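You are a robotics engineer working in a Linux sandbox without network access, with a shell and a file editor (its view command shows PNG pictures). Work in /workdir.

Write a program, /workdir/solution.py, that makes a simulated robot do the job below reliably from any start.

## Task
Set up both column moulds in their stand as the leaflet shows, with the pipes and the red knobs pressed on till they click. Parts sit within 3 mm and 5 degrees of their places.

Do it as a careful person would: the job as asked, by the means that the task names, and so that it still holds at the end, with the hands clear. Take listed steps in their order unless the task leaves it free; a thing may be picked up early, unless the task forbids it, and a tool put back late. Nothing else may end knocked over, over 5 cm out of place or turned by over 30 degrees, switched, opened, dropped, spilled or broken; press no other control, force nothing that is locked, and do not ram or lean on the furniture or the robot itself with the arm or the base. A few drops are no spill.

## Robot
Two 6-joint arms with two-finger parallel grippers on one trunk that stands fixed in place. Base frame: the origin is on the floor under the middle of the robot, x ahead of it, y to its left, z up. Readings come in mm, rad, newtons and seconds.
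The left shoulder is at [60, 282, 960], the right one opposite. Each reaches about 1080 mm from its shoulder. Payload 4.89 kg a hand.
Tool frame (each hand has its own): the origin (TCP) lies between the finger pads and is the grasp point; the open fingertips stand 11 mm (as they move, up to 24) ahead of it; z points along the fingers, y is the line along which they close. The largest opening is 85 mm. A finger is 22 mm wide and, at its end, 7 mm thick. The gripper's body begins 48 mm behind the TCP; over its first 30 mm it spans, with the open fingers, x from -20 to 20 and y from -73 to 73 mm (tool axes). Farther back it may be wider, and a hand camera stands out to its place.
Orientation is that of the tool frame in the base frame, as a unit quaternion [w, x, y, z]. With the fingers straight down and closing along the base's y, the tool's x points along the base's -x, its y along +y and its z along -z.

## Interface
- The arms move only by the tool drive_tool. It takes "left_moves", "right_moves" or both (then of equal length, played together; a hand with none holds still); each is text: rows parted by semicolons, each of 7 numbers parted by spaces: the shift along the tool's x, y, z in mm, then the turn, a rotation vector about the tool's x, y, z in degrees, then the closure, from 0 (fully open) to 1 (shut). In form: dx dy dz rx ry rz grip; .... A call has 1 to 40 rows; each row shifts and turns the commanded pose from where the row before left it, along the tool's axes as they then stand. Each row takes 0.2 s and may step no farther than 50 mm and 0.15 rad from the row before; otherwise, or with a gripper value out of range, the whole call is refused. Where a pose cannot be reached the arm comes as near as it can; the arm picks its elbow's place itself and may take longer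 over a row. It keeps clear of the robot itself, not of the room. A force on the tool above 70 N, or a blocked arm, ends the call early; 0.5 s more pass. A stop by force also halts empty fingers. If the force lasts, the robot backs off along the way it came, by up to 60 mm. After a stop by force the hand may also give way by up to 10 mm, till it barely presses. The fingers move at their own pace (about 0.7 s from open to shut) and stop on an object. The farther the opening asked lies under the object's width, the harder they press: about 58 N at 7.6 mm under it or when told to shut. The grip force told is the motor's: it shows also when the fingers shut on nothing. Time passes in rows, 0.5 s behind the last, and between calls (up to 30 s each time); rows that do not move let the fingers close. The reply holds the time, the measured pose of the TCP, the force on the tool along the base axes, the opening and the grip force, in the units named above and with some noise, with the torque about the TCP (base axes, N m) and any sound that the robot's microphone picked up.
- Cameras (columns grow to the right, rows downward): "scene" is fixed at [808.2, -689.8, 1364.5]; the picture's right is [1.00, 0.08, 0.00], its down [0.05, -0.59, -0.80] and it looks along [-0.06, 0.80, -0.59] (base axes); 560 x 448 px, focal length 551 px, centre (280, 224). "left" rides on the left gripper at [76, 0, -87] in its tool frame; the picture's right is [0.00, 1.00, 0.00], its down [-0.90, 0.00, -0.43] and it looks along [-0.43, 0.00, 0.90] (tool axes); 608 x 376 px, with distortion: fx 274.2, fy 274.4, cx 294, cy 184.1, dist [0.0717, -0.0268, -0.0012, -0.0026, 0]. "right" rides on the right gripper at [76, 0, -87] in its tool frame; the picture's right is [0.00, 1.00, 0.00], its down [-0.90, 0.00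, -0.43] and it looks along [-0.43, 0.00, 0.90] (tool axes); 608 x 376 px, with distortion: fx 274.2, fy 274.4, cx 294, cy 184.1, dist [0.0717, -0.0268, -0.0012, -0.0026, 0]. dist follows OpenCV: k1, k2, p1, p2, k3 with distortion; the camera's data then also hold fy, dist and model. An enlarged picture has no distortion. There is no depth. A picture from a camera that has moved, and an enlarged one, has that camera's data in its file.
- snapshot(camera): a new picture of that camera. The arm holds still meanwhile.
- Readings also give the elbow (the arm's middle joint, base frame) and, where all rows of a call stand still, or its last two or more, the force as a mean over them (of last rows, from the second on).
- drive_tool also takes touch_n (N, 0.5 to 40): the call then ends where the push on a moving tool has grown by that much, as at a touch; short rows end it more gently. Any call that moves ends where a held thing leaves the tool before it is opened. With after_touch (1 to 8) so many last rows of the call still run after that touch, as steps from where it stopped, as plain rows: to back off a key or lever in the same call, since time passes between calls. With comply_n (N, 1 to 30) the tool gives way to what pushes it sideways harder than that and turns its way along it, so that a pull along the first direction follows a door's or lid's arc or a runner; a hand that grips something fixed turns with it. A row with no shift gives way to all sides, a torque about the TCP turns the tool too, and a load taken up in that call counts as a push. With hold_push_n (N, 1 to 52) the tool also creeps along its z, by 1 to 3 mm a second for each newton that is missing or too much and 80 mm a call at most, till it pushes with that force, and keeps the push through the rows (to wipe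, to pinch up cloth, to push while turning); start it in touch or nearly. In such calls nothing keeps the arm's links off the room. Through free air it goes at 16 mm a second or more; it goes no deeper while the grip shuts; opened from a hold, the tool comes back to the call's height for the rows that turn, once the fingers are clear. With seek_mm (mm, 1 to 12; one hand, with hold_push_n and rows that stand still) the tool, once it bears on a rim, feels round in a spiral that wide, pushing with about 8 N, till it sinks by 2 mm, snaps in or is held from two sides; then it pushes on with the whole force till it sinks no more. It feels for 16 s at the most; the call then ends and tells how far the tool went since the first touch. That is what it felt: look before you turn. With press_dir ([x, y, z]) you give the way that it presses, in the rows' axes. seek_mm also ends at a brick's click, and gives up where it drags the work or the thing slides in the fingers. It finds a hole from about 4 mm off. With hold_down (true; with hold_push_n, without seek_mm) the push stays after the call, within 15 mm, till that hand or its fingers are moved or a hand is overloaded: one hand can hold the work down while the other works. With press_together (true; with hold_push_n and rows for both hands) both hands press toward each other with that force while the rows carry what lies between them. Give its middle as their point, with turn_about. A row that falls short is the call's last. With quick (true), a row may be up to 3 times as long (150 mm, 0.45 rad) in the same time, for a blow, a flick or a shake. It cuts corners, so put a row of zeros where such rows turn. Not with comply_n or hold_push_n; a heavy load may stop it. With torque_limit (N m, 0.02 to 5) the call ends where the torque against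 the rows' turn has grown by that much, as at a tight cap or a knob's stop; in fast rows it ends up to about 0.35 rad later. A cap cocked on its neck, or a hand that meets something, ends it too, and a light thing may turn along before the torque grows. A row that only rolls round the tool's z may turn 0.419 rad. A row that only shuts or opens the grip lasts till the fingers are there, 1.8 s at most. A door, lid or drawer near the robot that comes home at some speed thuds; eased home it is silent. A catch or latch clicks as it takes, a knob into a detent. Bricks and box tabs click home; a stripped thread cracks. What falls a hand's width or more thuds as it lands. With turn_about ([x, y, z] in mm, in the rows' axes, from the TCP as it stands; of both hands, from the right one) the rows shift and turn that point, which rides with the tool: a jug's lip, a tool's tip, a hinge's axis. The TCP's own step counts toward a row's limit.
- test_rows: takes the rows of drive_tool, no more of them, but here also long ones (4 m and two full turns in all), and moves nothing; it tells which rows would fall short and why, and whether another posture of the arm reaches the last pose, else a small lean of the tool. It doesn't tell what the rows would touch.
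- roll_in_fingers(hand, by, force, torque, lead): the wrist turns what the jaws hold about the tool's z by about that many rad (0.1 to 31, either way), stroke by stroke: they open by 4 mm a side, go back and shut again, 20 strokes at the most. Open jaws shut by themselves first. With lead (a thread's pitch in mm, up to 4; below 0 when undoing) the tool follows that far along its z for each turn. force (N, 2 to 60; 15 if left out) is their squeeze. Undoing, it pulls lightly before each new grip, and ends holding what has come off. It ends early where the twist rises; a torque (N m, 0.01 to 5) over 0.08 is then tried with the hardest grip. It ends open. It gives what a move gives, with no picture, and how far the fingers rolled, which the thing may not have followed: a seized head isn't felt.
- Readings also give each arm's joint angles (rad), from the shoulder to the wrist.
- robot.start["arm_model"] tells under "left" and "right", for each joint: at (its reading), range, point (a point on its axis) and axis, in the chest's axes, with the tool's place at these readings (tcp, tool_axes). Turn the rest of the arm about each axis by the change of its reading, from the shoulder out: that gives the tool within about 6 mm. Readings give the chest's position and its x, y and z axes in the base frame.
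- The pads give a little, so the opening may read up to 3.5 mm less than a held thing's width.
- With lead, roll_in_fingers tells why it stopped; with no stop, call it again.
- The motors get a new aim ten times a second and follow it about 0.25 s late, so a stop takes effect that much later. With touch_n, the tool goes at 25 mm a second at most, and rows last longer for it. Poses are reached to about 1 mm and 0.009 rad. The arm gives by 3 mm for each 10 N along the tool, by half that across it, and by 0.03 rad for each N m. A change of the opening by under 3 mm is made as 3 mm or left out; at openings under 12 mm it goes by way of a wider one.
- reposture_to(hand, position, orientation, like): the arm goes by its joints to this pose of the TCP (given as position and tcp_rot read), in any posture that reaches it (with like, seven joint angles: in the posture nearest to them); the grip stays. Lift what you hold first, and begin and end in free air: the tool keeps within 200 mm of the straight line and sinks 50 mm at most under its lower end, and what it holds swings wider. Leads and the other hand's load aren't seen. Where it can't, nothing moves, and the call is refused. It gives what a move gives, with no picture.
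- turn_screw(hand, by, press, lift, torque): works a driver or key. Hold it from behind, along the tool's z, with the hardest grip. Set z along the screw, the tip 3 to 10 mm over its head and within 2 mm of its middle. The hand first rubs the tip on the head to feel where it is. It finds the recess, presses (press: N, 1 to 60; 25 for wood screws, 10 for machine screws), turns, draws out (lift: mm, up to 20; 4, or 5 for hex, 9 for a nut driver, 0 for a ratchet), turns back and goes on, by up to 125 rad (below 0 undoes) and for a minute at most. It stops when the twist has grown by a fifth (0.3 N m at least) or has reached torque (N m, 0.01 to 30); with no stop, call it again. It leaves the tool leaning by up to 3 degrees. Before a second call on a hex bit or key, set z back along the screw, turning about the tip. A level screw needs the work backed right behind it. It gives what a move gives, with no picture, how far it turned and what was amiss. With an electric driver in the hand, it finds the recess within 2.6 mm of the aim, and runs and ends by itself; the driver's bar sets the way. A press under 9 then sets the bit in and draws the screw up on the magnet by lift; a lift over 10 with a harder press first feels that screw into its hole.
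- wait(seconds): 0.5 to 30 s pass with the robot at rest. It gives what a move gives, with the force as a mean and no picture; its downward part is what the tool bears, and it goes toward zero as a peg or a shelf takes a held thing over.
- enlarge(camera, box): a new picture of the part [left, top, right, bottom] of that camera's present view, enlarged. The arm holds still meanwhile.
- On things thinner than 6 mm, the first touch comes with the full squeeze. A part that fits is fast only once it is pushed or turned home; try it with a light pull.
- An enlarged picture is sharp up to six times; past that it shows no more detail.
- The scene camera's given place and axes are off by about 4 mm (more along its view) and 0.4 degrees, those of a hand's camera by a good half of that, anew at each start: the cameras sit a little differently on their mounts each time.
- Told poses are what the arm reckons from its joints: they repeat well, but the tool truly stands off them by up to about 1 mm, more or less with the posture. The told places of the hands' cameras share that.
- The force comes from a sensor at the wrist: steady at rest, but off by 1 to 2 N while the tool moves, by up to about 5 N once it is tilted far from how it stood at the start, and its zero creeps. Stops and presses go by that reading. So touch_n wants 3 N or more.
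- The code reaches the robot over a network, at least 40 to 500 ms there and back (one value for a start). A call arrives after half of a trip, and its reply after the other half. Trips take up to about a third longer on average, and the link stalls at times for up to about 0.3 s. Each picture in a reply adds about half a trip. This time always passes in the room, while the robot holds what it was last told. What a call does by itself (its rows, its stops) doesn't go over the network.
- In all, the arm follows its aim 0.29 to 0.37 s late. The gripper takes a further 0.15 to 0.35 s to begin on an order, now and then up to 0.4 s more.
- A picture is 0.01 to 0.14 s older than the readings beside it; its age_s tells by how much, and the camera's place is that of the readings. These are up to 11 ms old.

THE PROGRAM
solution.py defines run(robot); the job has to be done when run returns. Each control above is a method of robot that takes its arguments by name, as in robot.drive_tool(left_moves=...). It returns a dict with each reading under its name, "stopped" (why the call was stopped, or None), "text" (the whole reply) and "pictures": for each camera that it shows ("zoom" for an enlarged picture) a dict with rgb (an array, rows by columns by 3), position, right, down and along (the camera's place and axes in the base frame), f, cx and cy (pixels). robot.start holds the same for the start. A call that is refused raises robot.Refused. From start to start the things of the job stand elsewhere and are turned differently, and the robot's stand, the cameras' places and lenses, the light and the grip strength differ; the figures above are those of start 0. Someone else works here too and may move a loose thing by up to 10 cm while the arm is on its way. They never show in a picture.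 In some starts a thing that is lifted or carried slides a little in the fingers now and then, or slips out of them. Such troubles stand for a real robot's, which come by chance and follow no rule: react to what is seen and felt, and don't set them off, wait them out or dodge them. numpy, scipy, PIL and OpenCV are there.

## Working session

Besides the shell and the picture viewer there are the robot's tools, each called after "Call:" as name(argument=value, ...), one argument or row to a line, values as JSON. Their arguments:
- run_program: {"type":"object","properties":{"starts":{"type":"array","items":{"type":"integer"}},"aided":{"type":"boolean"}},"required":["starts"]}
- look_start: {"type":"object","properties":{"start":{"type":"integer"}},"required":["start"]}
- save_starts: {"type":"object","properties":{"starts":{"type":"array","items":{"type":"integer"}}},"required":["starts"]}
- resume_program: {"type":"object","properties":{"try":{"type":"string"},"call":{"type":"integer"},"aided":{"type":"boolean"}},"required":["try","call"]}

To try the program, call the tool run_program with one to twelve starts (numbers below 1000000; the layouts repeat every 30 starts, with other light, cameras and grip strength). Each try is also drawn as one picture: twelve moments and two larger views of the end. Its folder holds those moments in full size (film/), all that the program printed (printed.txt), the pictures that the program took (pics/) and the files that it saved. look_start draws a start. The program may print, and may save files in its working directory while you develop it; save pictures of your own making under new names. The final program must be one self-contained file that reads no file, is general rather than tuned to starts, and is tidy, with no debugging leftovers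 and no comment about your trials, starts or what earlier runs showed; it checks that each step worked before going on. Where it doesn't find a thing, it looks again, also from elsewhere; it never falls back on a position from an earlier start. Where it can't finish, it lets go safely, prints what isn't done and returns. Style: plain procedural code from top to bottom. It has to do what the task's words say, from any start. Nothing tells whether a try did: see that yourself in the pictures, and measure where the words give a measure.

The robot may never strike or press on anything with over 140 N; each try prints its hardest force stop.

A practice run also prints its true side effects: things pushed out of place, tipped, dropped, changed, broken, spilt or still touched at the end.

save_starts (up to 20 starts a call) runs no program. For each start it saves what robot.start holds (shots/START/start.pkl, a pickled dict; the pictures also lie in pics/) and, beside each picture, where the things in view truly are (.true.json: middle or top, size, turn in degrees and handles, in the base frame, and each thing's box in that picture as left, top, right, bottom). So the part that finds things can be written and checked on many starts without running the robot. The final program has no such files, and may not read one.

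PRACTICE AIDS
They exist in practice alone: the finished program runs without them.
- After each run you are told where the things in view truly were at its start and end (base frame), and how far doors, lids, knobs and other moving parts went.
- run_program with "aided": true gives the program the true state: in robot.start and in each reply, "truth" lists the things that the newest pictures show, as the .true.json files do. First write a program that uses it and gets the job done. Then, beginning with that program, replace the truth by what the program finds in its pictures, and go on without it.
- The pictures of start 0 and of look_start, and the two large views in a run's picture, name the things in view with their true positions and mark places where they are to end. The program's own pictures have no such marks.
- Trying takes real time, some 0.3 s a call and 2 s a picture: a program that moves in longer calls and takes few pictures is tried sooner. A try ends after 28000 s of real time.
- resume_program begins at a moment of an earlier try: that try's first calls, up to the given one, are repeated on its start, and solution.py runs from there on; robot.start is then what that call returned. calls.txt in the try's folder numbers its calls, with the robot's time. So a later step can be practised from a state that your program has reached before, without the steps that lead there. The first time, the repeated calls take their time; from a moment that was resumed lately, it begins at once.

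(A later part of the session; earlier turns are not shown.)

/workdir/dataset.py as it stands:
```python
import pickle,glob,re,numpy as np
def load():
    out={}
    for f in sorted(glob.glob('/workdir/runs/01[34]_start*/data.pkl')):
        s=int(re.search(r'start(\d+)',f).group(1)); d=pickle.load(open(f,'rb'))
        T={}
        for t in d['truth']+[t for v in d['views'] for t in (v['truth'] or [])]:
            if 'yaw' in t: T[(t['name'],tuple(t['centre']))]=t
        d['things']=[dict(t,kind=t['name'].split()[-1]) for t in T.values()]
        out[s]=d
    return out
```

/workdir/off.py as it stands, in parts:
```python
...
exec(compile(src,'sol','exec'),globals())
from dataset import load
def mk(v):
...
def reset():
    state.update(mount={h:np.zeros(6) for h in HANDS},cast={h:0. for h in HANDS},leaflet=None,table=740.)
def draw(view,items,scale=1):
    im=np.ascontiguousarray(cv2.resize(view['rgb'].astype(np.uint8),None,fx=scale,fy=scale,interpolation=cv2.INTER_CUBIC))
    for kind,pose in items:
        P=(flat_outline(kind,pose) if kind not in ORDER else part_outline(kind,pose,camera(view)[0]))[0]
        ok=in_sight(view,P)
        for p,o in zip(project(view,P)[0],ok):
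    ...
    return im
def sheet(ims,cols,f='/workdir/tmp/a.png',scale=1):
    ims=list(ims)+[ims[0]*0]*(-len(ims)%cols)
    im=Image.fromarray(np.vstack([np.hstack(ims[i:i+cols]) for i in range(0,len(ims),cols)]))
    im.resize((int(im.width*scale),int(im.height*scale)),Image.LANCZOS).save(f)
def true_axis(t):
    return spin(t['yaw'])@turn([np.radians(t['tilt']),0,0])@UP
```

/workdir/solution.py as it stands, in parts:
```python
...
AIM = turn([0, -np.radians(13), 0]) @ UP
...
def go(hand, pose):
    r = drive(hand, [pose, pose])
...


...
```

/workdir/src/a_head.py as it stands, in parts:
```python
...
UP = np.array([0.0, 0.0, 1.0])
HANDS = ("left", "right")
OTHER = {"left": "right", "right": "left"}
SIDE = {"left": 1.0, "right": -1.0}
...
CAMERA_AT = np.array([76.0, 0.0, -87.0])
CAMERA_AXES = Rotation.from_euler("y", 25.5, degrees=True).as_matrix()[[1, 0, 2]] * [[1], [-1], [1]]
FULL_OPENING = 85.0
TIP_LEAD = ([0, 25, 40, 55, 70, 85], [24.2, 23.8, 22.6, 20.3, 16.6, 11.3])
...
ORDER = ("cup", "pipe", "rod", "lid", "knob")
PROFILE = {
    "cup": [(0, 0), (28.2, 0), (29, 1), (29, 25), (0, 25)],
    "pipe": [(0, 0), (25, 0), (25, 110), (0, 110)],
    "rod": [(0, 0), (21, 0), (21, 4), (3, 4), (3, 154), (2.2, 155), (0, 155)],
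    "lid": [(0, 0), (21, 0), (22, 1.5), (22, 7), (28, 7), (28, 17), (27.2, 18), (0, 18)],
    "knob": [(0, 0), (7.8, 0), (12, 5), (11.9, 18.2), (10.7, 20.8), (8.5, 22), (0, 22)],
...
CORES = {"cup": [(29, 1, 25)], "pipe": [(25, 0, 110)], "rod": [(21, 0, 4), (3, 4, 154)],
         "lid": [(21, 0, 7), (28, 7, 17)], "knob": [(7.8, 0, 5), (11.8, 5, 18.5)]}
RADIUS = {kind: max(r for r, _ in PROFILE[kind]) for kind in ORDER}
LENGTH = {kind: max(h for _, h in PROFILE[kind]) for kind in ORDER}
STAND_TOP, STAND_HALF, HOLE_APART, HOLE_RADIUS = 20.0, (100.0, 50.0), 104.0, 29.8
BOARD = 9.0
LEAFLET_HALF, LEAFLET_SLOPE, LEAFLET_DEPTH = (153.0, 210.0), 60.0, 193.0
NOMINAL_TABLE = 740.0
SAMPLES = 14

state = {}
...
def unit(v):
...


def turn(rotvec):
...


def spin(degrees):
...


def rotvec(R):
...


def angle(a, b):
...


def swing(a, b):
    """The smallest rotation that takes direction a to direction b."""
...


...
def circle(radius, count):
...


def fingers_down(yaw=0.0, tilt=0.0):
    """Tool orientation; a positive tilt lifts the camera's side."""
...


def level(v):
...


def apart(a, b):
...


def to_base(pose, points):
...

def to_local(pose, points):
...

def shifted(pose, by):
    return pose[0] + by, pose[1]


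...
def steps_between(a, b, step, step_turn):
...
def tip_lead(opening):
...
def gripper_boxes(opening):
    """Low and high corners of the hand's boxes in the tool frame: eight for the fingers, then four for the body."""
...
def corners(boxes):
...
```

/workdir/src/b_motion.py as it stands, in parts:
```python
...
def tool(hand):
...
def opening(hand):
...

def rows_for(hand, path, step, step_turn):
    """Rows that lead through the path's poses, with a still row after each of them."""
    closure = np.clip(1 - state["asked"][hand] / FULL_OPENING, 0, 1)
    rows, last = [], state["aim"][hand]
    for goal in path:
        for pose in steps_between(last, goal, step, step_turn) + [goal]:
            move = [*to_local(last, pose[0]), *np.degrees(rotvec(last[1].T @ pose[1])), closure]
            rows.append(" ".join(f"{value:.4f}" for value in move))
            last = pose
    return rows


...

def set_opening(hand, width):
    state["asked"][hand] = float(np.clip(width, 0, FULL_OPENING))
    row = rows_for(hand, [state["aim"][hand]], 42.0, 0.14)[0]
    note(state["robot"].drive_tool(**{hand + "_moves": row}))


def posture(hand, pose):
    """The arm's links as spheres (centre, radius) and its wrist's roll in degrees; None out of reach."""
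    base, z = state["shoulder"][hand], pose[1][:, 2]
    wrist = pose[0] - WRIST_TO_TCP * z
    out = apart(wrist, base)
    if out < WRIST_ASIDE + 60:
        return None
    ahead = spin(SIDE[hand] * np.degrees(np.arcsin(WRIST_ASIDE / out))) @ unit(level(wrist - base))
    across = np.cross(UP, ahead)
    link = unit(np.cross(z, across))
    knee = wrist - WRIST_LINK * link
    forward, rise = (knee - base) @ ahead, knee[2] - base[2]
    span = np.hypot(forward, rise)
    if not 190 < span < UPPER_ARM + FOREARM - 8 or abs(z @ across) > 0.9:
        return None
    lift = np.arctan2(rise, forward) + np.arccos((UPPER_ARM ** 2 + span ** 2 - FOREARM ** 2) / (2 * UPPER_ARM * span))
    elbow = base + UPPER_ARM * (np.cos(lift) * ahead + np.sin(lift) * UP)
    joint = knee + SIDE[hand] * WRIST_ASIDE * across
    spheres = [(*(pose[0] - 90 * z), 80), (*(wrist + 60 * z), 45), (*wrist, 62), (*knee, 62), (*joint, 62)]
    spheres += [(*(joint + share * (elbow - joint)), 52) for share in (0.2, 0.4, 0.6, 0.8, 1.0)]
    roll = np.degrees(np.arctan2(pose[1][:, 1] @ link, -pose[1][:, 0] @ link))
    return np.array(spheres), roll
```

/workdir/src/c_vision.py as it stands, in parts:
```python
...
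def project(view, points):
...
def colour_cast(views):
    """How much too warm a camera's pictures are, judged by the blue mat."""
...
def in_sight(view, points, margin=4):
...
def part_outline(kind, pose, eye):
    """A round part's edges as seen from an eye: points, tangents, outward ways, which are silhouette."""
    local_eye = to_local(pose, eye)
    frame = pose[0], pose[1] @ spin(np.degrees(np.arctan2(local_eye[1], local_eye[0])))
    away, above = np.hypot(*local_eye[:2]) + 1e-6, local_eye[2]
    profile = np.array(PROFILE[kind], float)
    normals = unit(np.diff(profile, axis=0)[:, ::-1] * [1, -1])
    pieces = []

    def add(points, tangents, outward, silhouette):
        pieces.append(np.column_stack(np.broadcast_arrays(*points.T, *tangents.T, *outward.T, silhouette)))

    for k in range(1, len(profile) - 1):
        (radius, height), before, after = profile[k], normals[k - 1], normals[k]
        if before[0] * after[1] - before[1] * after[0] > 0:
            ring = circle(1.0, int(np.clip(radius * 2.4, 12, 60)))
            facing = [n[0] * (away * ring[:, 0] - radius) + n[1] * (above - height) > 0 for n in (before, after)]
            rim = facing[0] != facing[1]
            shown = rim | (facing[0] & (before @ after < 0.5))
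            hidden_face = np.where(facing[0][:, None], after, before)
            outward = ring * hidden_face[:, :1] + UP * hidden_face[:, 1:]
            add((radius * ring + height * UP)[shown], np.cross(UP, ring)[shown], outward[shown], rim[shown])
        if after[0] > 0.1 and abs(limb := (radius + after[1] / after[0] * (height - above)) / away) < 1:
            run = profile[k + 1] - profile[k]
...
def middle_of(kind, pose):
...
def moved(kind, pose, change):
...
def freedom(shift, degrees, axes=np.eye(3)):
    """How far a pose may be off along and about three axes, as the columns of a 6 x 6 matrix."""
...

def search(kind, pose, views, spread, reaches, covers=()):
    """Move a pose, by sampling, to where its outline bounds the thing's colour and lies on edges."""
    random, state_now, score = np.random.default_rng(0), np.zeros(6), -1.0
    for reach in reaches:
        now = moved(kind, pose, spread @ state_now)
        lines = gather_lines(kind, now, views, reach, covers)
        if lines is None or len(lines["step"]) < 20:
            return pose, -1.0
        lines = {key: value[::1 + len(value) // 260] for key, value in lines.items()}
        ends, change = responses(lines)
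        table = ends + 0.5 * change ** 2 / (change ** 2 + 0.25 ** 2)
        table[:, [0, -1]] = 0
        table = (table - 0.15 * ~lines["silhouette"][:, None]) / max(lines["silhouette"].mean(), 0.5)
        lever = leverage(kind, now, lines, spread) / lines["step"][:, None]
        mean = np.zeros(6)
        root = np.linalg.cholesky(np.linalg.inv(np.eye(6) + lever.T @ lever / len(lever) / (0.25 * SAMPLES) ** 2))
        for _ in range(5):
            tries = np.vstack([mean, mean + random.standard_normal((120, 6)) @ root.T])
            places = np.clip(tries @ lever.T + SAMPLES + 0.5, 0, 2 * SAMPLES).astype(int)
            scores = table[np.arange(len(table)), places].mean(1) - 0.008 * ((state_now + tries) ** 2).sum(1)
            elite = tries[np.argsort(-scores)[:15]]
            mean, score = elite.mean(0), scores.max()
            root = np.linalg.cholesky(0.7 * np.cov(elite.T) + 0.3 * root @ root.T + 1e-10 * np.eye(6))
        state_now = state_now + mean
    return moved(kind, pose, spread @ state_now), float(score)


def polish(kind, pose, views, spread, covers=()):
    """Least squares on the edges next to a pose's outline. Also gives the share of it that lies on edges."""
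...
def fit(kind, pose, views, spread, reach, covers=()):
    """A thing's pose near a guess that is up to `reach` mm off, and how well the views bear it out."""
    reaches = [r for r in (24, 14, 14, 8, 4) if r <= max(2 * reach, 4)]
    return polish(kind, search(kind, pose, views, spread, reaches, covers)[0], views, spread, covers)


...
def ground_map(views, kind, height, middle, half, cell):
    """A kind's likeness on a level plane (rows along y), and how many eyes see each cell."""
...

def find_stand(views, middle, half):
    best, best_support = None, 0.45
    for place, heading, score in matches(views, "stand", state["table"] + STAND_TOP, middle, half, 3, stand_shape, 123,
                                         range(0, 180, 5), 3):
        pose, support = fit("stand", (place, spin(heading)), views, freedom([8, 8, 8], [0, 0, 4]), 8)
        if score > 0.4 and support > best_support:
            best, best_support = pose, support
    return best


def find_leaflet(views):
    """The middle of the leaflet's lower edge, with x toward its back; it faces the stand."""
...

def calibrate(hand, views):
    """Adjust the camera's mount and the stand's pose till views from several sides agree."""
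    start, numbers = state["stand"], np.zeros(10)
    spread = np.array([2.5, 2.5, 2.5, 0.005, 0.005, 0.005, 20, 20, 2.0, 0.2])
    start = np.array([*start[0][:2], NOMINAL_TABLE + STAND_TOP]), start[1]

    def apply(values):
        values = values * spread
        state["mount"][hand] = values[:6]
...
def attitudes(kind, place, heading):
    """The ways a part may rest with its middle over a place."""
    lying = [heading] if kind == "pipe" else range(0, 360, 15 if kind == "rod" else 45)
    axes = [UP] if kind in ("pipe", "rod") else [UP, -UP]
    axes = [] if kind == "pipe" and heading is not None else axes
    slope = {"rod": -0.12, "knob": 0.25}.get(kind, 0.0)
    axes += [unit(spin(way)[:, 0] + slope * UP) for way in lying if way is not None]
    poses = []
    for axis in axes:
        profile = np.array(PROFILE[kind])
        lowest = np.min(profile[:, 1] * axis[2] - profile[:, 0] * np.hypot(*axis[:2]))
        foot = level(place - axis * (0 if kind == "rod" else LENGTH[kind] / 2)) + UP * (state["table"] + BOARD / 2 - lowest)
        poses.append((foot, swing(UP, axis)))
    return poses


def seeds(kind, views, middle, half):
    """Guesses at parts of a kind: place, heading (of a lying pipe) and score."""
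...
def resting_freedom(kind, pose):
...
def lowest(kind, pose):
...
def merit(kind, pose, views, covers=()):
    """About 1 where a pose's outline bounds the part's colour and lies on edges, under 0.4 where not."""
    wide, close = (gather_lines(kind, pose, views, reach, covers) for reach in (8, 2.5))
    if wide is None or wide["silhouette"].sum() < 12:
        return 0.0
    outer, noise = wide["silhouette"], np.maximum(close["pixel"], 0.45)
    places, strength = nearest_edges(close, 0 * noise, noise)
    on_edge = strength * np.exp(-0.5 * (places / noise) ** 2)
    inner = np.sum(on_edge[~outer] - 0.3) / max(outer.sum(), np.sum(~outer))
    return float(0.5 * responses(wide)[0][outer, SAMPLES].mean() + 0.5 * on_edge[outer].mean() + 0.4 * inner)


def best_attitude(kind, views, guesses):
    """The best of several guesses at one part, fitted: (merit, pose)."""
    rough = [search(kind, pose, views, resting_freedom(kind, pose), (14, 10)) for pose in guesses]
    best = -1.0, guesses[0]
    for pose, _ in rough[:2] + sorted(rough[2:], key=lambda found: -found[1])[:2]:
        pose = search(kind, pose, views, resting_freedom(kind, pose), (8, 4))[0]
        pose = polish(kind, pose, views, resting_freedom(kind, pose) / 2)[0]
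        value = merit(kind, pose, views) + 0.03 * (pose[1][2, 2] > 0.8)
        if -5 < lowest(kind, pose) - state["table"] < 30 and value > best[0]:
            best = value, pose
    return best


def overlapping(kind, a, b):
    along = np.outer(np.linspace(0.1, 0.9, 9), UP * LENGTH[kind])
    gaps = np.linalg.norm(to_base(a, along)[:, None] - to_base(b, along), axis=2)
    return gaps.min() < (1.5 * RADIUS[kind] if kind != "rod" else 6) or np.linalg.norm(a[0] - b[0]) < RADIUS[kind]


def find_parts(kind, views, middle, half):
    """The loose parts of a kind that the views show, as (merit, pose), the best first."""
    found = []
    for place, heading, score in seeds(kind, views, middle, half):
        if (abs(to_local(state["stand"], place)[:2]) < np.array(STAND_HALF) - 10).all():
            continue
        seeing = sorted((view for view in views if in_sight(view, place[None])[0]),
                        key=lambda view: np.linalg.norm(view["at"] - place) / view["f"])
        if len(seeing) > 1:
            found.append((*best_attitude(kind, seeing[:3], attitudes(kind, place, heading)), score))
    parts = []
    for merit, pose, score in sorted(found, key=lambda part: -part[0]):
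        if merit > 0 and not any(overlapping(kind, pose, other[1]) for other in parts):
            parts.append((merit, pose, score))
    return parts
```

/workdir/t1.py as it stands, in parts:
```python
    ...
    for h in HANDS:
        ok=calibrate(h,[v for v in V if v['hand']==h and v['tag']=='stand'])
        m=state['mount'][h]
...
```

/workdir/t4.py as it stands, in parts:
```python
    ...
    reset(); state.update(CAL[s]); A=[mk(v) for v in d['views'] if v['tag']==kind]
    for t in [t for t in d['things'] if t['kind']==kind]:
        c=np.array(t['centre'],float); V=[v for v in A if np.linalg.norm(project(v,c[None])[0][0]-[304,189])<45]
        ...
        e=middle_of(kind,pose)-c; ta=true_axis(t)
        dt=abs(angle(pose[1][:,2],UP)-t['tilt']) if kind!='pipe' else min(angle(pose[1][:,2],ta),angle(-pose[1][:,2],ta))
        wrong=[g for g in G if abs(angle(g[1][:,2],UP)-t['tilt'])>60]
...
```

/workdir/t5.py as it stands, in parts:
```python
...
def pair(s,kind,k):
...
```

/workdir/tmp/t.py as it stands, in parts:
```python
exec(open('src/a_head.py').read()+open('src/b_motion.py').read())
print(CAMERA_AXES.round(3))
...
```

View /workdir/tmp/a.png

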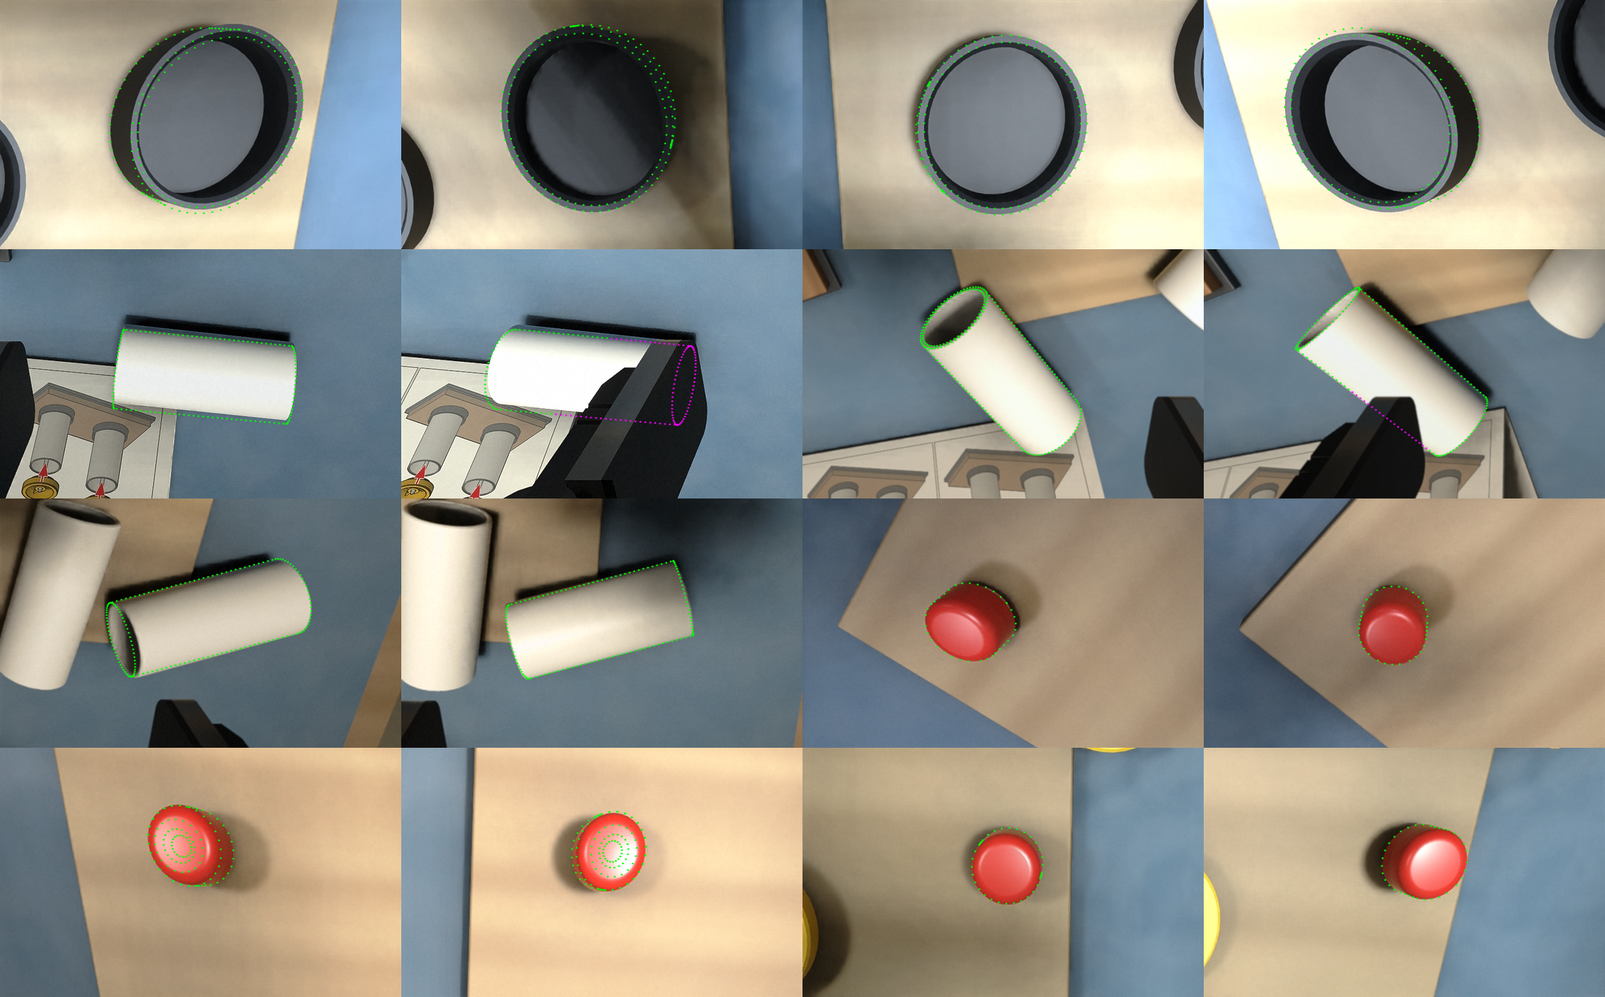

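```bash
cd /workdir && python3 - <<'E'
s=open('src/c_vision.py').read()
s=s.replace("inner = np.sum(on_edge[~outer] - 0.3)","inner = np.sum(on_edge[~outer] - (0.6 if kind == \"knob\" else 0.3))")
s=s.replace("table = ends + 0.5 * change ** 2 / (change ** 2 + 0.25 ** 2)","table = ends * min(reach / 8, 1) + 0.5 * change ** 2 / (change ** 2 + 0.25 ** 2)")
s=s.replace("random, state_now, score = np.random.default_rng(0), np.zeros(6), -1.0","total, score = np.zeros(6), -1.0")
s=s.replace("state_now","total").replace("random.standard_normal","RANDOM.standard_normal")
a=s.index("def best_attitude"); b=s.index("def overlapping")
s=s[:a]+'''def best_attitude(kind, views, guesses):
    """The best of several guesses at one part, fitted: (merit, pose)."""
    rough = [search(kind, pose, views, resting_freedom(kind, pose), (14, 10)) for pose in guesses]
    fits = [(-1.0, guesses[0])]
    for pose, _ in rough[:2] + sorted(rough[2:], key=lambda found: -found[1])[:2]:
        starts = [(pose, resting_freedom(kind, pose), 0.0)]
        if abs(pose[1][2, 2]) > 0.97:
            plumb = rotvec(swing(pose[1][:, 2], UP * pose[1][2, 2]))
            starts.append((moved(kind, pose, np.array([0, 0, 0, *plumb])), freedom(5, 0.3), 0.02))
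        for start, spread, bonus in starts:
            fitted = fit(kind, start, views, spread, 4)[0]
            if -5 < lowest(kind, fitted) - state["table"] < 30:
                fits.append((merit(kind, fitted, views) + bonus + 0.03 * (fitted[1][2, 2] > 0.8), fitted))
    return max(fits, key=lambda found: found[0])


'''+s[b:]
s=s.replace("reaches = [r for r in (24, 14, 14, 8, 4) if r <= max(2 * reach, 4)]","reaches = [r for r in (24, 14, 14, 8, 4, 2.5) if r <= max(2 * reach, 4)]")
open('src/c_vision.py','w').write(s)
s=open('src/a_head.py').read()
s=s.replace("SAMPLES = 14","SAMPLES = 14\nRANDOM = np.random.default_rng(0)")
open('src/a_head.py','w').write(s)
s=open('t4.py').read()
s=s.replace("for t in [t for t in d['things'] if t['kind']==kind]:","for t in [t for t in d['things'] if t['kind']==kind]*2:")
s=s.replace("if kind!='pipe' else min(","if kind!='pipe' or t['tilt']>92 else min(").replace("dt=abs(angle(pose[1][:,2],UP)-t['tilt'])","dt=min(abs(angle(pose[1][:,2]*q,UP)-t['tilt']) for q in ((1,-1) if kind=='pipe' else (1,)))")
open('t4.py','w').write(s)
E
rm -f tmp/a.png; python3 t4.py cup,pipe,knob,lid
```

```text
cup 46 merit [0.83 0.92 1.03] bias [-0.7  0.3  0.8] sd [0.7 0.5 0.5] ang [0.2 2.2] gap [0.14 0.19 0.21] 0.6s
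   odd ['16:m0.93/0.73 e[ 1 -1  1] a5(t0)', '16:m0.93/0.73 e[ 1 -1  1] a6(t0)']
pipe 56 merit [0.19 0.61 0.71] bias [-0.2  0.7 -0.2] sd [1.  0.7 1. ] ang [1.  2.7] gap [0.19 0.64 0.71] 0.1s
   odd ['1:m0.51/0.00 e[2 1 1] a1(t90)', '1:m0.51/0.00 e[2 1 1] a2(t90)', '18:m0.48/0.00 e[ 1  1 -5] a4(t99)', '18:m0.19/0.00 e[-4 -2 -3] a1(t99)']
knob 40 merit [0.88 0.9  0.97] bias [-0.7 -0.1  1.5] sd [0.8 1.  0.7] ang [0.1 0.5] gap [0.09 0.11 0.13] 0.6s
   odd ['9:m0.88/0.75 e[-1  0  1] a4(t0)', '9:m0.88/0.73 e[-1  0  1] a5(t0)']
lid 44 merit [1.03 1.07 1.2 ] bias [-0.6 -0.4  0.9] sd [0.8 0.8 0.8] ang [0.1 0.2] gap [0.25 0.43 0.5 ] 0.8s
   odd []
```

```bash
cd /workdir && cat > t7.py <<'E'
from off import *
import pickle
from t5 import pair,D,CAL
import t5
ims=[]
for s in sorted(D):
  o=[]
  for kind in('cup','lid'):
    for k in (0,1):
        t,c,V=pair(s,kind,k); V=[v for v in V if np.linalg.norm(project(v,c[None])[0][0]-[304,189])<45]
        if len(V)!=2 or t['tilt']: continue
        pose=fit(kind,(c-UP*LENGTH[kind]/2,np.eye(3)),V,freedom(3,.01),4)[0]
        P=[fit(kind,pose,[v],freedom([2,2,.01],.01),2)[0][0] for v in V]
        o.append(f"{kind} {(P[0]-P[1])[:2].round(1)}")
  print(s,*o)
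for s,kind,k in ((18,'pipe',0),(16,'cup',0),(16,'cup',1)):
    t,c,V=pair(s,kind,k); V=[v for v in V if np.linalg.norm(project(v,c[None])[0][0]-[304,189])<45]
    m,pose=best_attitude(kind,V,attitudes(kind,c,t['yaw']+90-30 if kind=='pipe' else None)); ims+=[draw(v,[(kind,pose)]) for v in V]; print(m)
sheet(ims,2)
E
rm -f tmp/a.png; python3 t7.py
```

```text
0 cup [ 0.2 -0. ] cup [ 0.2 -0. ] lid [-0.1  0. ]
1 cup [-0.6  0. ] lid [-0.5 -0. ]
2 cup [0.7 0. ] cup [0.8 0.1] lid [-0.7  0.1]
3 cup [-0.1 -0. ] cup [-0.1 -0. ] lid [0.5 0. ]
4 cup [-1.1  0.3] cup [-1.1  0.3] lid [0.5 0. ]
6 cup [0.1 0. ] lid [ 0. -0.] lid [ 0.2 -0. ]
9 cup [0.1 0.1] lid [-1.  -0.1]
10 cup [-0.4 -0. ] cup [-0.3  0. ] lid [-0.3  0. ] lid [-0.4  0. ]
11 cup [-0.2  0. ] lid [-0.1  0. ] lid [-0.1  0. ]
13 cup [-0.6  0. ] lid [-0.1 -0. ] lid [0. 0.]
16 cup [-1.5  0.1] cup [-1.4 -0.5] lid [0.1 0. ]
17 cup [0.5 0.1] lid [-0.2  0. ] lid [-0.2  0. ]
18 cup [0.7 0. ] cup [ 0.7 -0. ] lid [-0.2  0. ] lid [-0.3  0.1]
19 cup [-0.1  0. ]
0.6935425642086431
0.8354217907548569
0.9209066659132873
```

View /workdir/tmp/a.png

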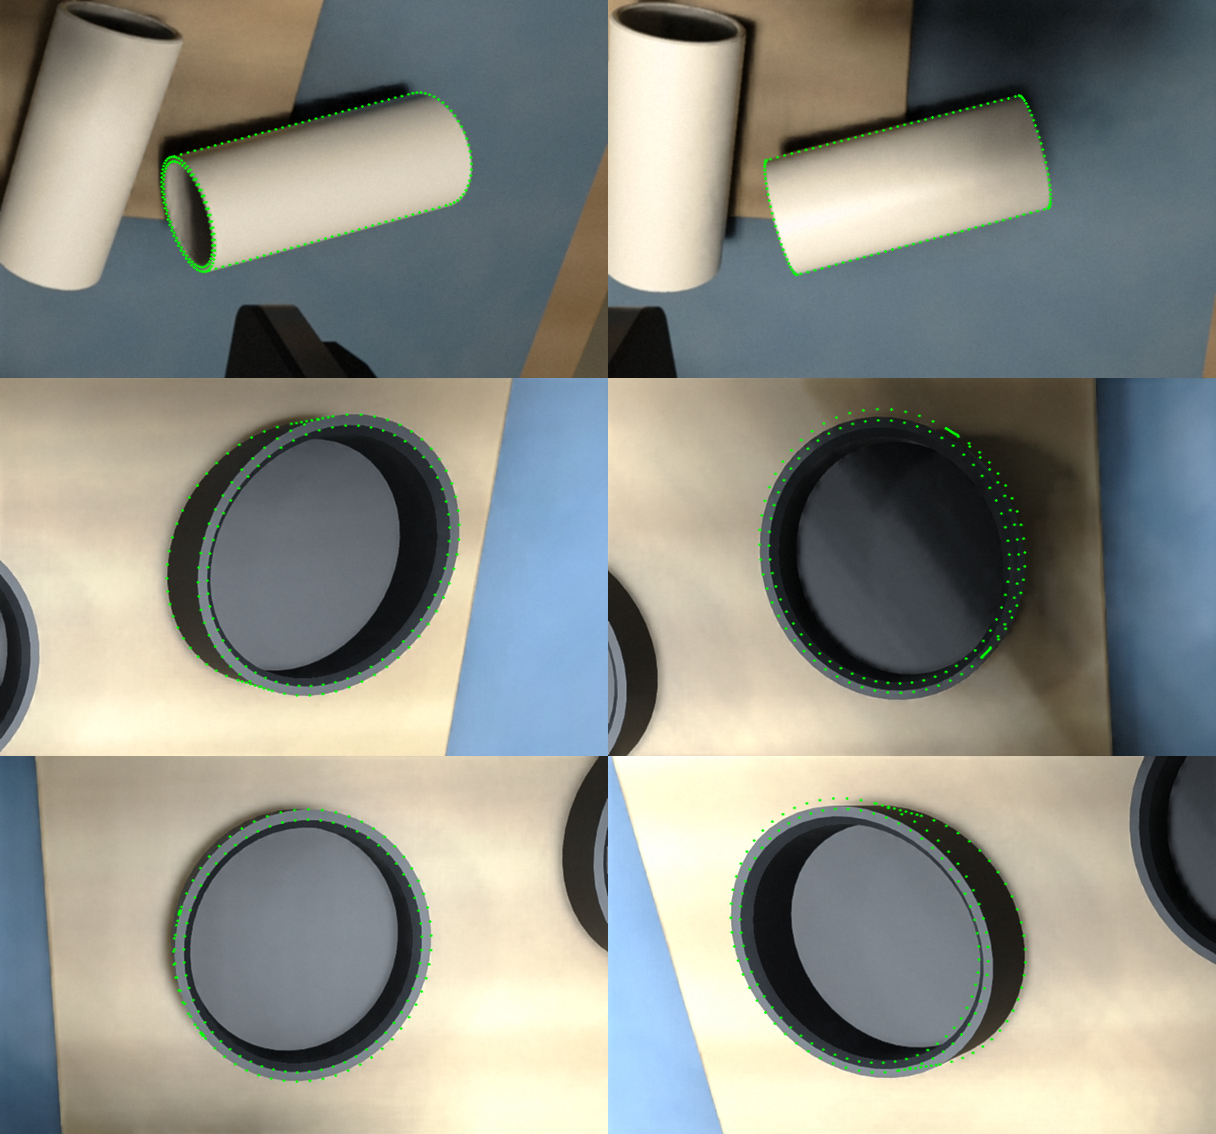

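```bash
cd /workdir && sed -i "s/v\['hand'\]==h and v\['tag'\]=='stand'\]/v['hand']==h and v['tag'] in('stand','over','wide')]/" t1.py && python3 t1.py | cut -d'|' -f2- | cut -c1-150 && python3 t7.py | head -14
```

```text
 True [ 0.3 -0.2 -1.4] y-0.2 m[-1.1 -0.9  3.3][-0.09  0.25  0.17] | True [ 0.1 -1.3 -1.1] y-0.3 m[ 1.4 -2.2 -1.9][ 0.12 -0.32 -0.14] leaf [96.  1.] 89
 True [-0.8  1.1 -0.7] y-0.3 m[-1.5 -0.5 -5.1][ 0.24  0.25 -0.03] | True [-1.2  0.2 -1.3] y-0.4 m[1.1 0.5 2.1][ 0.04 -0.14 -0.09] leaf [97.  0.] 90 3.
 True [-0.9  0.4 -1.8] y-0.0 m[-1.4 -2.6  3.4][ 0.15 -0.01  0.2 ] | True [ 0.9  1.  -0.8] y0.1 m[-1.6 -0.2 -0.7][ 0.04 -0.1   0.1 ] leaf [94. -1.] 90 
 True [0.2 0.8 0. ] y-0.4 m[-1.5  0.6 -2.4][ 0.28 -0.07  0.04] | True [-0.2 -1.1  0. ] y-0.5 m[-3.7  2.4  1.7][-0.25 -0.1  -0.29] leaf [96.  1.] 90 3.
 True [ 0.7  0.2 -0.5] y0.0 m[-1.6 -0.4 -0. ][-0.01 -0.01 -0.16] | True [ 1.5  1.3 -0.6] y-0.0 m[-0.5  0.4  1. ][ 0.01  0.2  -0.2 ] leaf [96. -1.] 90 
 True [-0.1  0.3 -0.7] y-0.0 m[-0.8 -0.5 -0.3][ 0.29 -0.39 -0.04] | True [-1.   0.8 -0.9] y-0.0 m[-0.4 -2.9  0.3][ 0.41  0.07 -0.02] leaf [95.  2.] 90
 True [-0.7  0.9 -0.1] y0.3 m[ 1.9  1.7 -2.8][ 0.35 -0.13  0.05] | True [-1.7 -0.8 -0.8] y0.3 m[ 1.6 -0.  -0.7][ 0.04 -0.17 -0.02] leaf [97. -0.] 90 3
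 True [ 0.2  0.4 -0.9] y-0.4 m[ 1.4  1.5 -4. ][-0.28  0.04 -0.02] | True [-0.5 -0.8 -0.2] y-0.4 m[ 0.3  1.2 -1.5][ 0.16 -0.12  0.04] leaf [97.  0.] 90
 True [-0.   1.3 -0.6] y-0.3 m[-1.1 -1.7  0.4][-0.02  0.1   0.11] | True [-0.8 -0.3 -0.3] y-0.3 m[ 0.7 -0.3  1.5][ 0.18 -0.05 -0.05] leaf [97. -1.] 90
 True [ 0.1 -0.1 -0.5] y0.4 m[ 0.2  0.1 -3.9][-0.29  0.1  -0.11] | True [ 0.3 -1.4 -0.3] y0.3 m[-2.6 -0.4  5.3][-0.04  0.09  0.06] leaf [93.  3.] 90 3
 True [ 0.2  0.  -0.4] y0.3 m[ 1.6 -1.1 -1.9][-0.09 -0.07 -0.14] | True [-0.9  0.9  0.3] y0.3 m[-1.9 -0.7 -2.5][-0.22 -0.18 -0.17] leaf [96. -1.] 90 3
 True [-0.8  0.9 -1.3] y0.0 m[-0.4 -0.7 -1.2][0.26 0.04 0.23] | True [-1.6  0.3 -0.8] y-0.0 m[-0.5  1.7 -1.5][-0.03  0.02  0.14] leaf [97.  0.] 90 3.2
 True [-1.1  0.  -1.4] y-0.4 m[-1.4  0.5 -2.3][ 0.19 -0.31 -0.07] | True [-1.2 -1.  -0.3] y-0.3 m[ 0.4 -1.6 -1.2][-0.04 -0.16  0.07] leaf [98. -0.] 91
 True [ 0.3  0.4 -1.1] y-0.5 m[-0.3  2.1  0.3][-0.14 -0.33 -0.03] | True [-1.3 -0.4 -0.8] y-0.5 m[-0.5  0.1 -3.6][-0.   -0.13 -0.05] leaf [97.  0.] 91
0 cup [ 0. -0.] cup [ 0.1 -0. ] lid [-0.2  0. ]
1 cup [-0.5 -0. ] lid [-0.3 -0. ]
2 cup [-0.1  0. ] cup [-0.1  0. ] lid [-0.1  0. ]
3 cup [-0.2 -0. ] cup [-0.2 -0. ] lid [ 0.2 -0. ]
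4 cup [-0.5  0. ] cup [-0.5  0. ] lid [0.1 0. ]
6 cup [-0.2 -0. ] lid [-0.2 -0. ] lid [-0. -0.]
9 cup [-0.2  0.1] lid [-0.1 -0. ]
10 cup [-0. -0.] cup [ 0. -0.] lid [0. 0.] lid [-0.  0.]
11 cup [-0.1  0. ] lid [-0.1  0. ] lid [-0.1  0. ]
13 cup [-0.2 -0. ] lid [ 0.1 -0. ] lid [0.1 0. ]
16 cup [-0.4 -0. ] cup [-0.3 -0. ] lid [-0.   0.1]
17 cup [-0.1  0. ] lid [0.1 0. ] lid [0.1 0. ]
18 cup [-0.2  0.1] lid [0.2 0.1] lid [0.1 0.1]
19 cup [0. 0.]
```

```bash
cd /workdir
grep -rh -i "fall short\|would reach\|all rows" runs/*/printed.txt | cut -c1-330 | awk '!s[substr($0,1,25)]++' | head -8; grep -n "test_rows" runs/*/solution.py | head -3 | cut -c1-250
python3 - <<'E'
import sys; sys.path.insert(0,'/workdir')
from off import *
import pickle
D=load(); CAL=pickle.load(open('tmp/cal.pkl','rb')); ims=[]
for s in (17,19):
    d=D[s]; reset(); state.update(CAL[s]); print([(t['centre'],t['yaw'],t['tilt']) for t in d['things'] if t['kind']=='knob'])
    ims+=[v['pic']['rgb'] for v in d['views'] if v['tag']=='knob']
sheet(ims,4,scale=.6)
E
```

```text
{'stopped': None, 'text': "left hand would fall short: row 2 (row 2: the arm would meet the robot's body; short by 534.0 mm and 0.0 rad; another posture of the arm reaches the last pose)", 'left hand would fall short': "row 2 (row 2: the arm would meet the robot's body; short by 534.0 mm and 0.0 rad; another posture of the arm r
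small rows
runs/003_start19/solution.py:54:    print(robot.test_rows(left_moves='0 0 0 0 60 0 0;0 0 900 0 0 0 0'))
[([232.0, -217.0, 754.0], 50.0, 125), ([304.0, -228.0, 760.0], 89.0, 0)]
[([301.0, -294.0, 760.0], 90.0, 0), ([238.0, -287.0, 752.0], 122.0, 82)]
```

View /workdir/tmp/a.png

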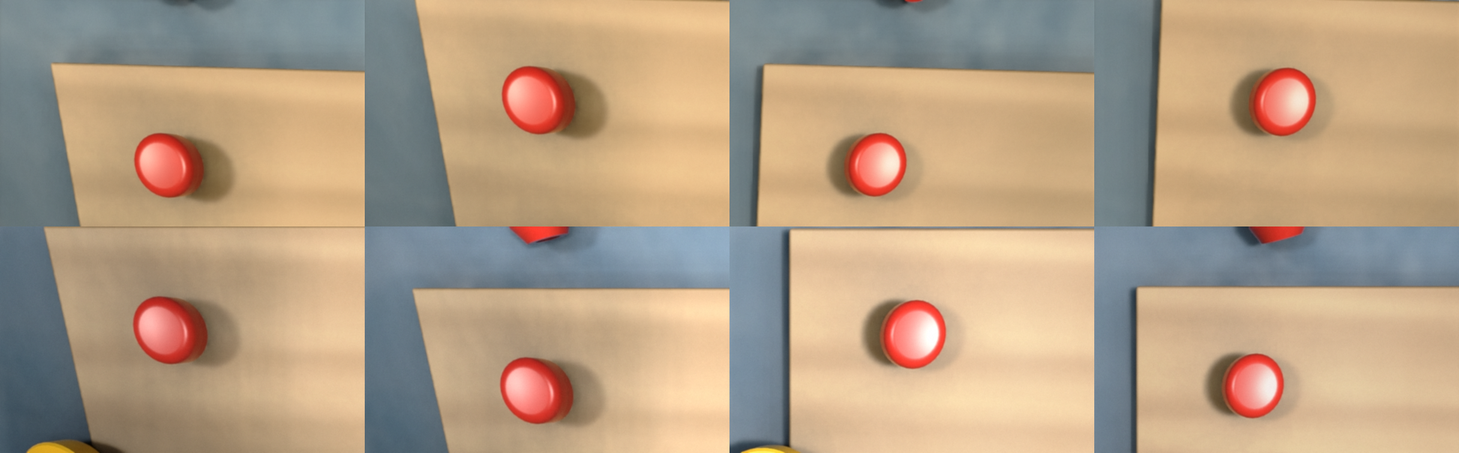

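```bash
cd /workdir && python3 - <<'E'
s=open('src/a_head.py').read()
s=s.replace('''STAND_TOP, STAND_HALF''','''# In the mould: the height of a part's foot over the stand's top, and how deep it goes into what takes it.
SEAT = {"cup": -12.0, "pipe": -8.0, "rod": -8.0, "lid": 95.0, "knob": 135.0}
ENTRY = {"cup": 12.0, "pipe": 21.0, "rod": 110.0, "lid": 7.0, "knob": 12.0}
# In the hand: the width between the pads, and grips as (height on the axis, the fingertips' reach past it).
WIDTH = {"cup": 58.0, "pipe": 50.0, "rod": 6.0, "lid": 56.0, "knob": 24.0}
GRIPS = {"cup": [(19, 4.5), (21, 2), (12.5, 4)], "pipe": [(80, 14), (93, 14), (93, 5), (66, 10)],
         "rod": [(140, 12), (140, 4), (140, 0.5)], "lid": [(12, 6), (12, 3), (14, 1)],
         "knob": [(12, 7), (12, 3.5), (13, 0.5)]}
STAND_TOP, STAND_HALF''')
s=s.replace('''FULL_OPENING = 85.0''','''AIM = np.array([-np.sin(np.radians(13)), 0.0, np.cos(np.radians(13))])
TRUNK_FRONT, TRUNK_HALF_WIDTH, ROLL_LIMIT, PARK_HEIGHT = 150.0, 330.0, 168.0, 1130.0
FULL_OPENING = 85.0''')
s=s.replace('''def shifted(''','''def chained(outer, inner):
    return to_base(outer, inner[0]), outer[1] @ inner[1]


def inverse(pose):
    return -pose[0] @ pose[1], pose[1].T


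def relative(outer, pose):
    return chained(inverse(outer), pose)


def heading_of(v):
    return np.degrees(np.arctan2(v[1], v[0]))


def at_height(pose, height):
    return level(pose[0]) + height * UP, pose[1]


def shifted(''')
open('src/a_head.py','w').write(s)
s=open('src/b_motion.py').read()
s=s.replace("spheres = [(*(pose[0] - 90 * z), 80), (*(wrist + 60 * z), 45)","spheres = [(*(wrist + 60 * z), 45)")
s=s.replace("with a still row after each of them","with two still rows after each of them").replace("+ [goal]:","+ [goal, goal]:")
s=s.replace('''def set_opening(hand, width):
    state["asked"][hand] = float(np.clip(width, 0, FULL_OPENING))
    row = rows_for(hand, [state["aim"][hand]], 42.0, 0.14)[0]
    note(state["robot"].drive_tool(**{hand + "_moves": row}))
''','''def settle(hand, goal):
    """Move to a pose near by as exactly as the arm can."""
    for _ in range(3):
        stop = drive(hand, [goal])
        if stop not in (None, "fell short") or np.linalg.norm(tool(hand)[0] - goal[0]) < 0.7:
            return stop
        state["aim"][hand] = tool(hand)[0], state["aim"][hand][1]
    return stop


def rise(hand, height):
    for _ in range(3):
        if tool(hand)[0][2] < height - 5:
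            drive(hand, [at_height(state["aim"][hand], height)])


def stand_still(hand, count, **options):
    row = rows_for(hand, [state["aim"][hand]], 42.0, 0.14)[0]
    note(state["robot"].drive_tool(**{hand + "_moves": ";".join([row] * count)}, **options))


def set_opening(hand, width):
    width = float(np.clip(width, 0, FULL_OPENING))
    if width != state["asked"][hand]:
        state["asked"][hand] = width
        stand_still(hand, 1)


def reaches(hand, path):
    """Ask the robot whether the arm can follow a path."""
    rows = rows_for(hand, path, 1000.0, 1.0, 0)
    return not state["robot"].test_rows(**{hand + "_moves": ";".join(rows[:40])}).get(hand + " hand would fall short")
''')
s=s.replace('def rows_for(hand, path, step, step_turn):','def rows_for(hand, path, step, step_turn, pause=2):').replace("+ [goal, goal]:","+ [goal] * pause:").replace("with two still rows after","with still rows after")
open('src/b_motion.py','w').write(s)

s=open('src/c_vision.py').read()
s=s.replace("spin(np.degrees(np.arctan2(local_eye[1], local_eye[0])))","spin(heading_of(local_eye))")
s=s.replace("int(np.clip(radius * 2.4, 12, 60))","int(np.clip(radius * 2.4, 24, 60))")
s=s.replace("    reaches = [r for r in (24, 14, 14, 8, 4, 2.5) if r <= max(2 * reach, 4)]\n    return polish(kind, search(kind, pose, views, spread, reaches, covers)[0]","    stages = [r for r in (24, 14, 14, 8, 4, 2.5) if r <= max(2 * reach, 4)]\n    return polish(kind, search(kind, pose, views, spread, stages, covers)[0]")
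s=s.replace("def search(kind, pose, views, spread, reaches, covers=()):","def search(kind, pose, views, spread, stages, covers=()):").replace("for reach in reaches:","for reach in stages:")
s=s.replace('''    slope = {"rod": -0.12, "knob": 0.25}.get(kind, 0.0)
    axes += [unit(spin(way)[:, 0] + slope * UP) for way in lying if way is not None]''','''    slopes = {"rod": [-0.12], "knob": [0.0, -0.7, 0.8]}.get(kind, [0.0])
    axes += [unit(spin(way)[:, 0] + slope * UP) for way in lying for slope in slopes if way is not None]''')
s=s.replace('''        profile = np.array(PROFILE[kind])
        lowest = np.min(profile[:, 1] * axis[2] - profile[:, 0] * np.hypot(*axis[:2]))
        foot = level(place - axis * (0 if kind == "rod" else LENGTH[kind] / 2)) + UP * (state["table"] + BOARD / 2 - lowest)
        poses.append((foot, swing(UP, axis)))''','''        pose = level(place - axis * (0 if kind == "rod" else LENGTH[kind] / 2)), swing(UP, axis)
        poses.append(at_height(pose, state["table"] + BOARD / 2 - lowest(kind, pose)))''')
a=s.index("def find_parts")
s=s[:a]+'''def find_parts(kind, views, middle, half):
    """The poses of the loose parts of a kind that the views show, the surest first."""
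    found = []
    for place, heading, _ in seeds(kind, views, middle, half):
        sharpest = {}
        for view in sorted(views, key=lambda view: np.linalg.norm(view["at"] - place) / view["f"]):
            if in_sight(view, place + circle(RADIUS[kind], 6)).mean() > 0.8:
                sharpest.setdefault(tuple(np.round(view["at"] / 20)), view)
        if len(sharpest) > 1:
            found.append(best_attitude(kind, list(sharpest.values())[:3], attitudes(kind, place, heading)))
    parts, fitted = [], [pose for other, pose in fitted_parts() if other == kind]
    for value, pose in sorted(found, key=lambda part: -part[0]):
        in_hole = any(apart(pose[0], hole(column)) < 20 for column in (0, 1)) and lowest(kind, pose) < state["table"] + 5
        if value > SURE[kind] and not in_hole and not any(overlapping(kind, pose, other) for other in parts + fitted):
            parts.append(pose)
    return parts
'''
open('src/c_vision.py','w').write(s)
s=open('src/a_head.py').read()
s=s.replace("SAMPLES = 14","SURE = {\"cup\": 0.5, \"pipe\": 0.42, \"rod\": 0.55, \"lid\": 0.5, \"knob\": 0.5}\nSAMPLES = 14")
open('src/a_head.py','w').write(s)
E
cat > src/d_plan.py <<'E'


# ---------------------------------------------------------------- what stands where

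def hole(column):
    return to_base(state["stand"], [(column - 0.5) * HOLE_APART, 0, 0])


def seat(kind, column):
    return hole(column) + SEAT[kind] * UP, np.eye(3)


def fitted(kind, column):
    """A part in a mould is kept in the stand's frame, since it moves with the stand."""
    return chained(state["stand"], state["fitted"][kind, column])


def fitted_parts(but=None):
    return [(kind, fitted(kind, column)) for kind, column in state["fitted"] if (kind, column) != but]


def part_cloud(kind, slack=0.0):
    rings = []
    for low, high in zip(PROFILE[kind], PROFILE[kind][1:]):
        count = int(np.hypot(*np.subtract(high, low)) / 6) + 1
        for radius, height in np.linspace(low, high, count, endpoint=False):
            rings.append(circle(max(radius - slack, 0), int(radius * 1.2) + 1) + height * UP)
    return np.vstack(rings)


def sheet(corner, first, second, spacing):
    a, b = np.meshgrid(*(np.linspace(0, 1, int(np.linalg.norm(side) / spacing) + 2) for side in (first, second)))
    return corner + np.outer(a, first) + np.outer(b, second)


def obstacles(but=None, slack=0.0):
    """Points on all that the hand must not meet. Loose parts are made thinner by the slack."""
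    clouds = [state["boards"]] + [to_base(pose, part_cloud(kind)) for kind, pose in fitted_parts()]
    clouds += [to_base(pose, part_cloud(kind, slack)) for kind in ORDER for pose in state["loose"][kind] if pose is not but]
    if state["stand"] is not None:
        x, y = np.add(STAND_HALF, 5)
        clouds.append(to_base(state["stand"], sheet([-x, -y, -1.5], [2 * x, 0, 0], [0, 2 * y, 0], 6)))
    if state["leaflet"] is not None:
        ridge = 2 * LEAFLET_HALF[0] * (turn([0, -np.radians(LEAFLET_SLOPE), 0])[:, 0]) + 6 * UP
        half = LEAFLET_HALF[1] + 4
        for foot in (np.array([-4.0, 0, 0]), np.array([LEAFLET_DEPTH + 4, 0, 0])):
            clouds.append(to_base(state["leaflet"], sheet(foot - [0, half, 0], ridge - foot, [0, 2 * half, 0], 10)))
    return np.vstack(clouds)


def blocked(hand, pose, width, cloud, margin, held=None):
    """Whether a tool pose is out of reach, or the arm, the hand or a held (kind, pose) would meet something."""
    arm = posture(hand, pose)
    if arm is None or abs(arm[1]) > ROLL_LIMIT:
        return True
    spheres, boxes = arm[0], gripper_boxes(width)
    ends = to_base(pose, corners(boxes))
    if ends[:2, :, 2].min() < state["table"] + 1.2 or ends[4:, :, 2].min() < state["table"] + BOARD + 6:
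        return True
    body = np.vstack([ends.reshape(-1, 3), spheres[:3, :3] - np.outer(spheres[:3, 3], [1, 0, 0])])
    if ((body[:, 0] < TRUNK_FRONT) & (abs(body[:, 1]) < TRUNK_HALF_WIDTH)).any():
        return True
    for *centre, radius in spheres[spheres[:, 2] - spheres[:, 3] < cloud[:, 2].max(initial=state["table"]) + 20]:
        if centre[2] - radius < state["table"] + 20 or (((cloud - centre) ** 2).sum(1) < (radius + 12) ** 2).any():
            return True
    near = to_local(pose, cloud[((cloud - pose[0]) ** 2).sum(1) < 260 ** 2])
    at_hand = near[(abs(near[:, 0]) < 125) & (abs(near[:, 1]) < 100) & (near[:, 2] < 45)][:, None]
    room = margin + 4.0 * (np.arange(len(boxes)) > 3)[:, None]
    if ((at_hand > boxes[:, 0] - room) & (at_hand < boxes[:, 1] + room)).all(2).any():
        return True
    if held is None:
        return False
    local = to_local(held[1], near)
    return lowest(held[0], chained(pose, held[1])) < state["table"] + BOARD + margin or any(
        ((np.hypot(local[:, 0], local[:, 1]) < radius + margin) & (abs(local[:, 2] - (low + high) / 2) < (high - low) / 2 + margin)).any()
        for radius, low, high in CORES[held[0]])


# ---------------------------------------------------------------- planning

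def leg_is_free(hand, a, b, width, cloud, held):
    poses = [a] + steps_between(a, b, 16.0, 0.1)
    if any(blocked(hand, pose, width, cloud, 10.0, held) for pose in poses[1:]):
        return False
    rolls = [arm[1] for pose in poses if (arm := posture(hand, pose))]
    return np.abs(np.diff(rolls)).max(initial=0) < 90


def route(hand, start, goal, width, cloud, held=None):
    """Poses that lead to a goal: straight there, or up, across as low as is free, and down."""
    if leg_is_free(hand, start, goal, width, cloud, held):
        return [goal]
    rolls = [arm[1] for pose in (start, goal) if (arm := posture(hand, pose))] or [0.0]
    middle = np.maximum((start[0] + goal[0]) / 2, [380, -1000, 0])
    wanted = min((fingers_down(yaw) for yaw in range(0, 360, 15)),
                 key=lambda rotation: abs((posture(hand, (middle, rotation)) or (0, 999))[1] - np.mean(rolls)))
    for height in min(start[0][2], goal[0][2]) + np.array([0, 30, 60, 90, 130, 170, 220, 280, 340]):
        up, down = (at_height(pose, max(height, pose[0][2])) for pose in (start, goal))
        for via in ([], [at_height((middle, wanted), max(up[0][2], down[0][2]))]):
            path = [up] + via + [down]
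            if all(leg_is_free(hand, a, b, width, cloud, held) for a, b in zip(path, path[1:])):
                return path + [goal]
    return None


def viewpoints(hand, target, distance, asides, yaw=0.0, tilt=0.0):
    """Sets of free tool poses, side by side, that look at a target about as asked; the nearest to that first."""
    cloud, ahead = obstacles(), heading_of(target - state["shoulder"][hand] * [1, 0.3, 1])
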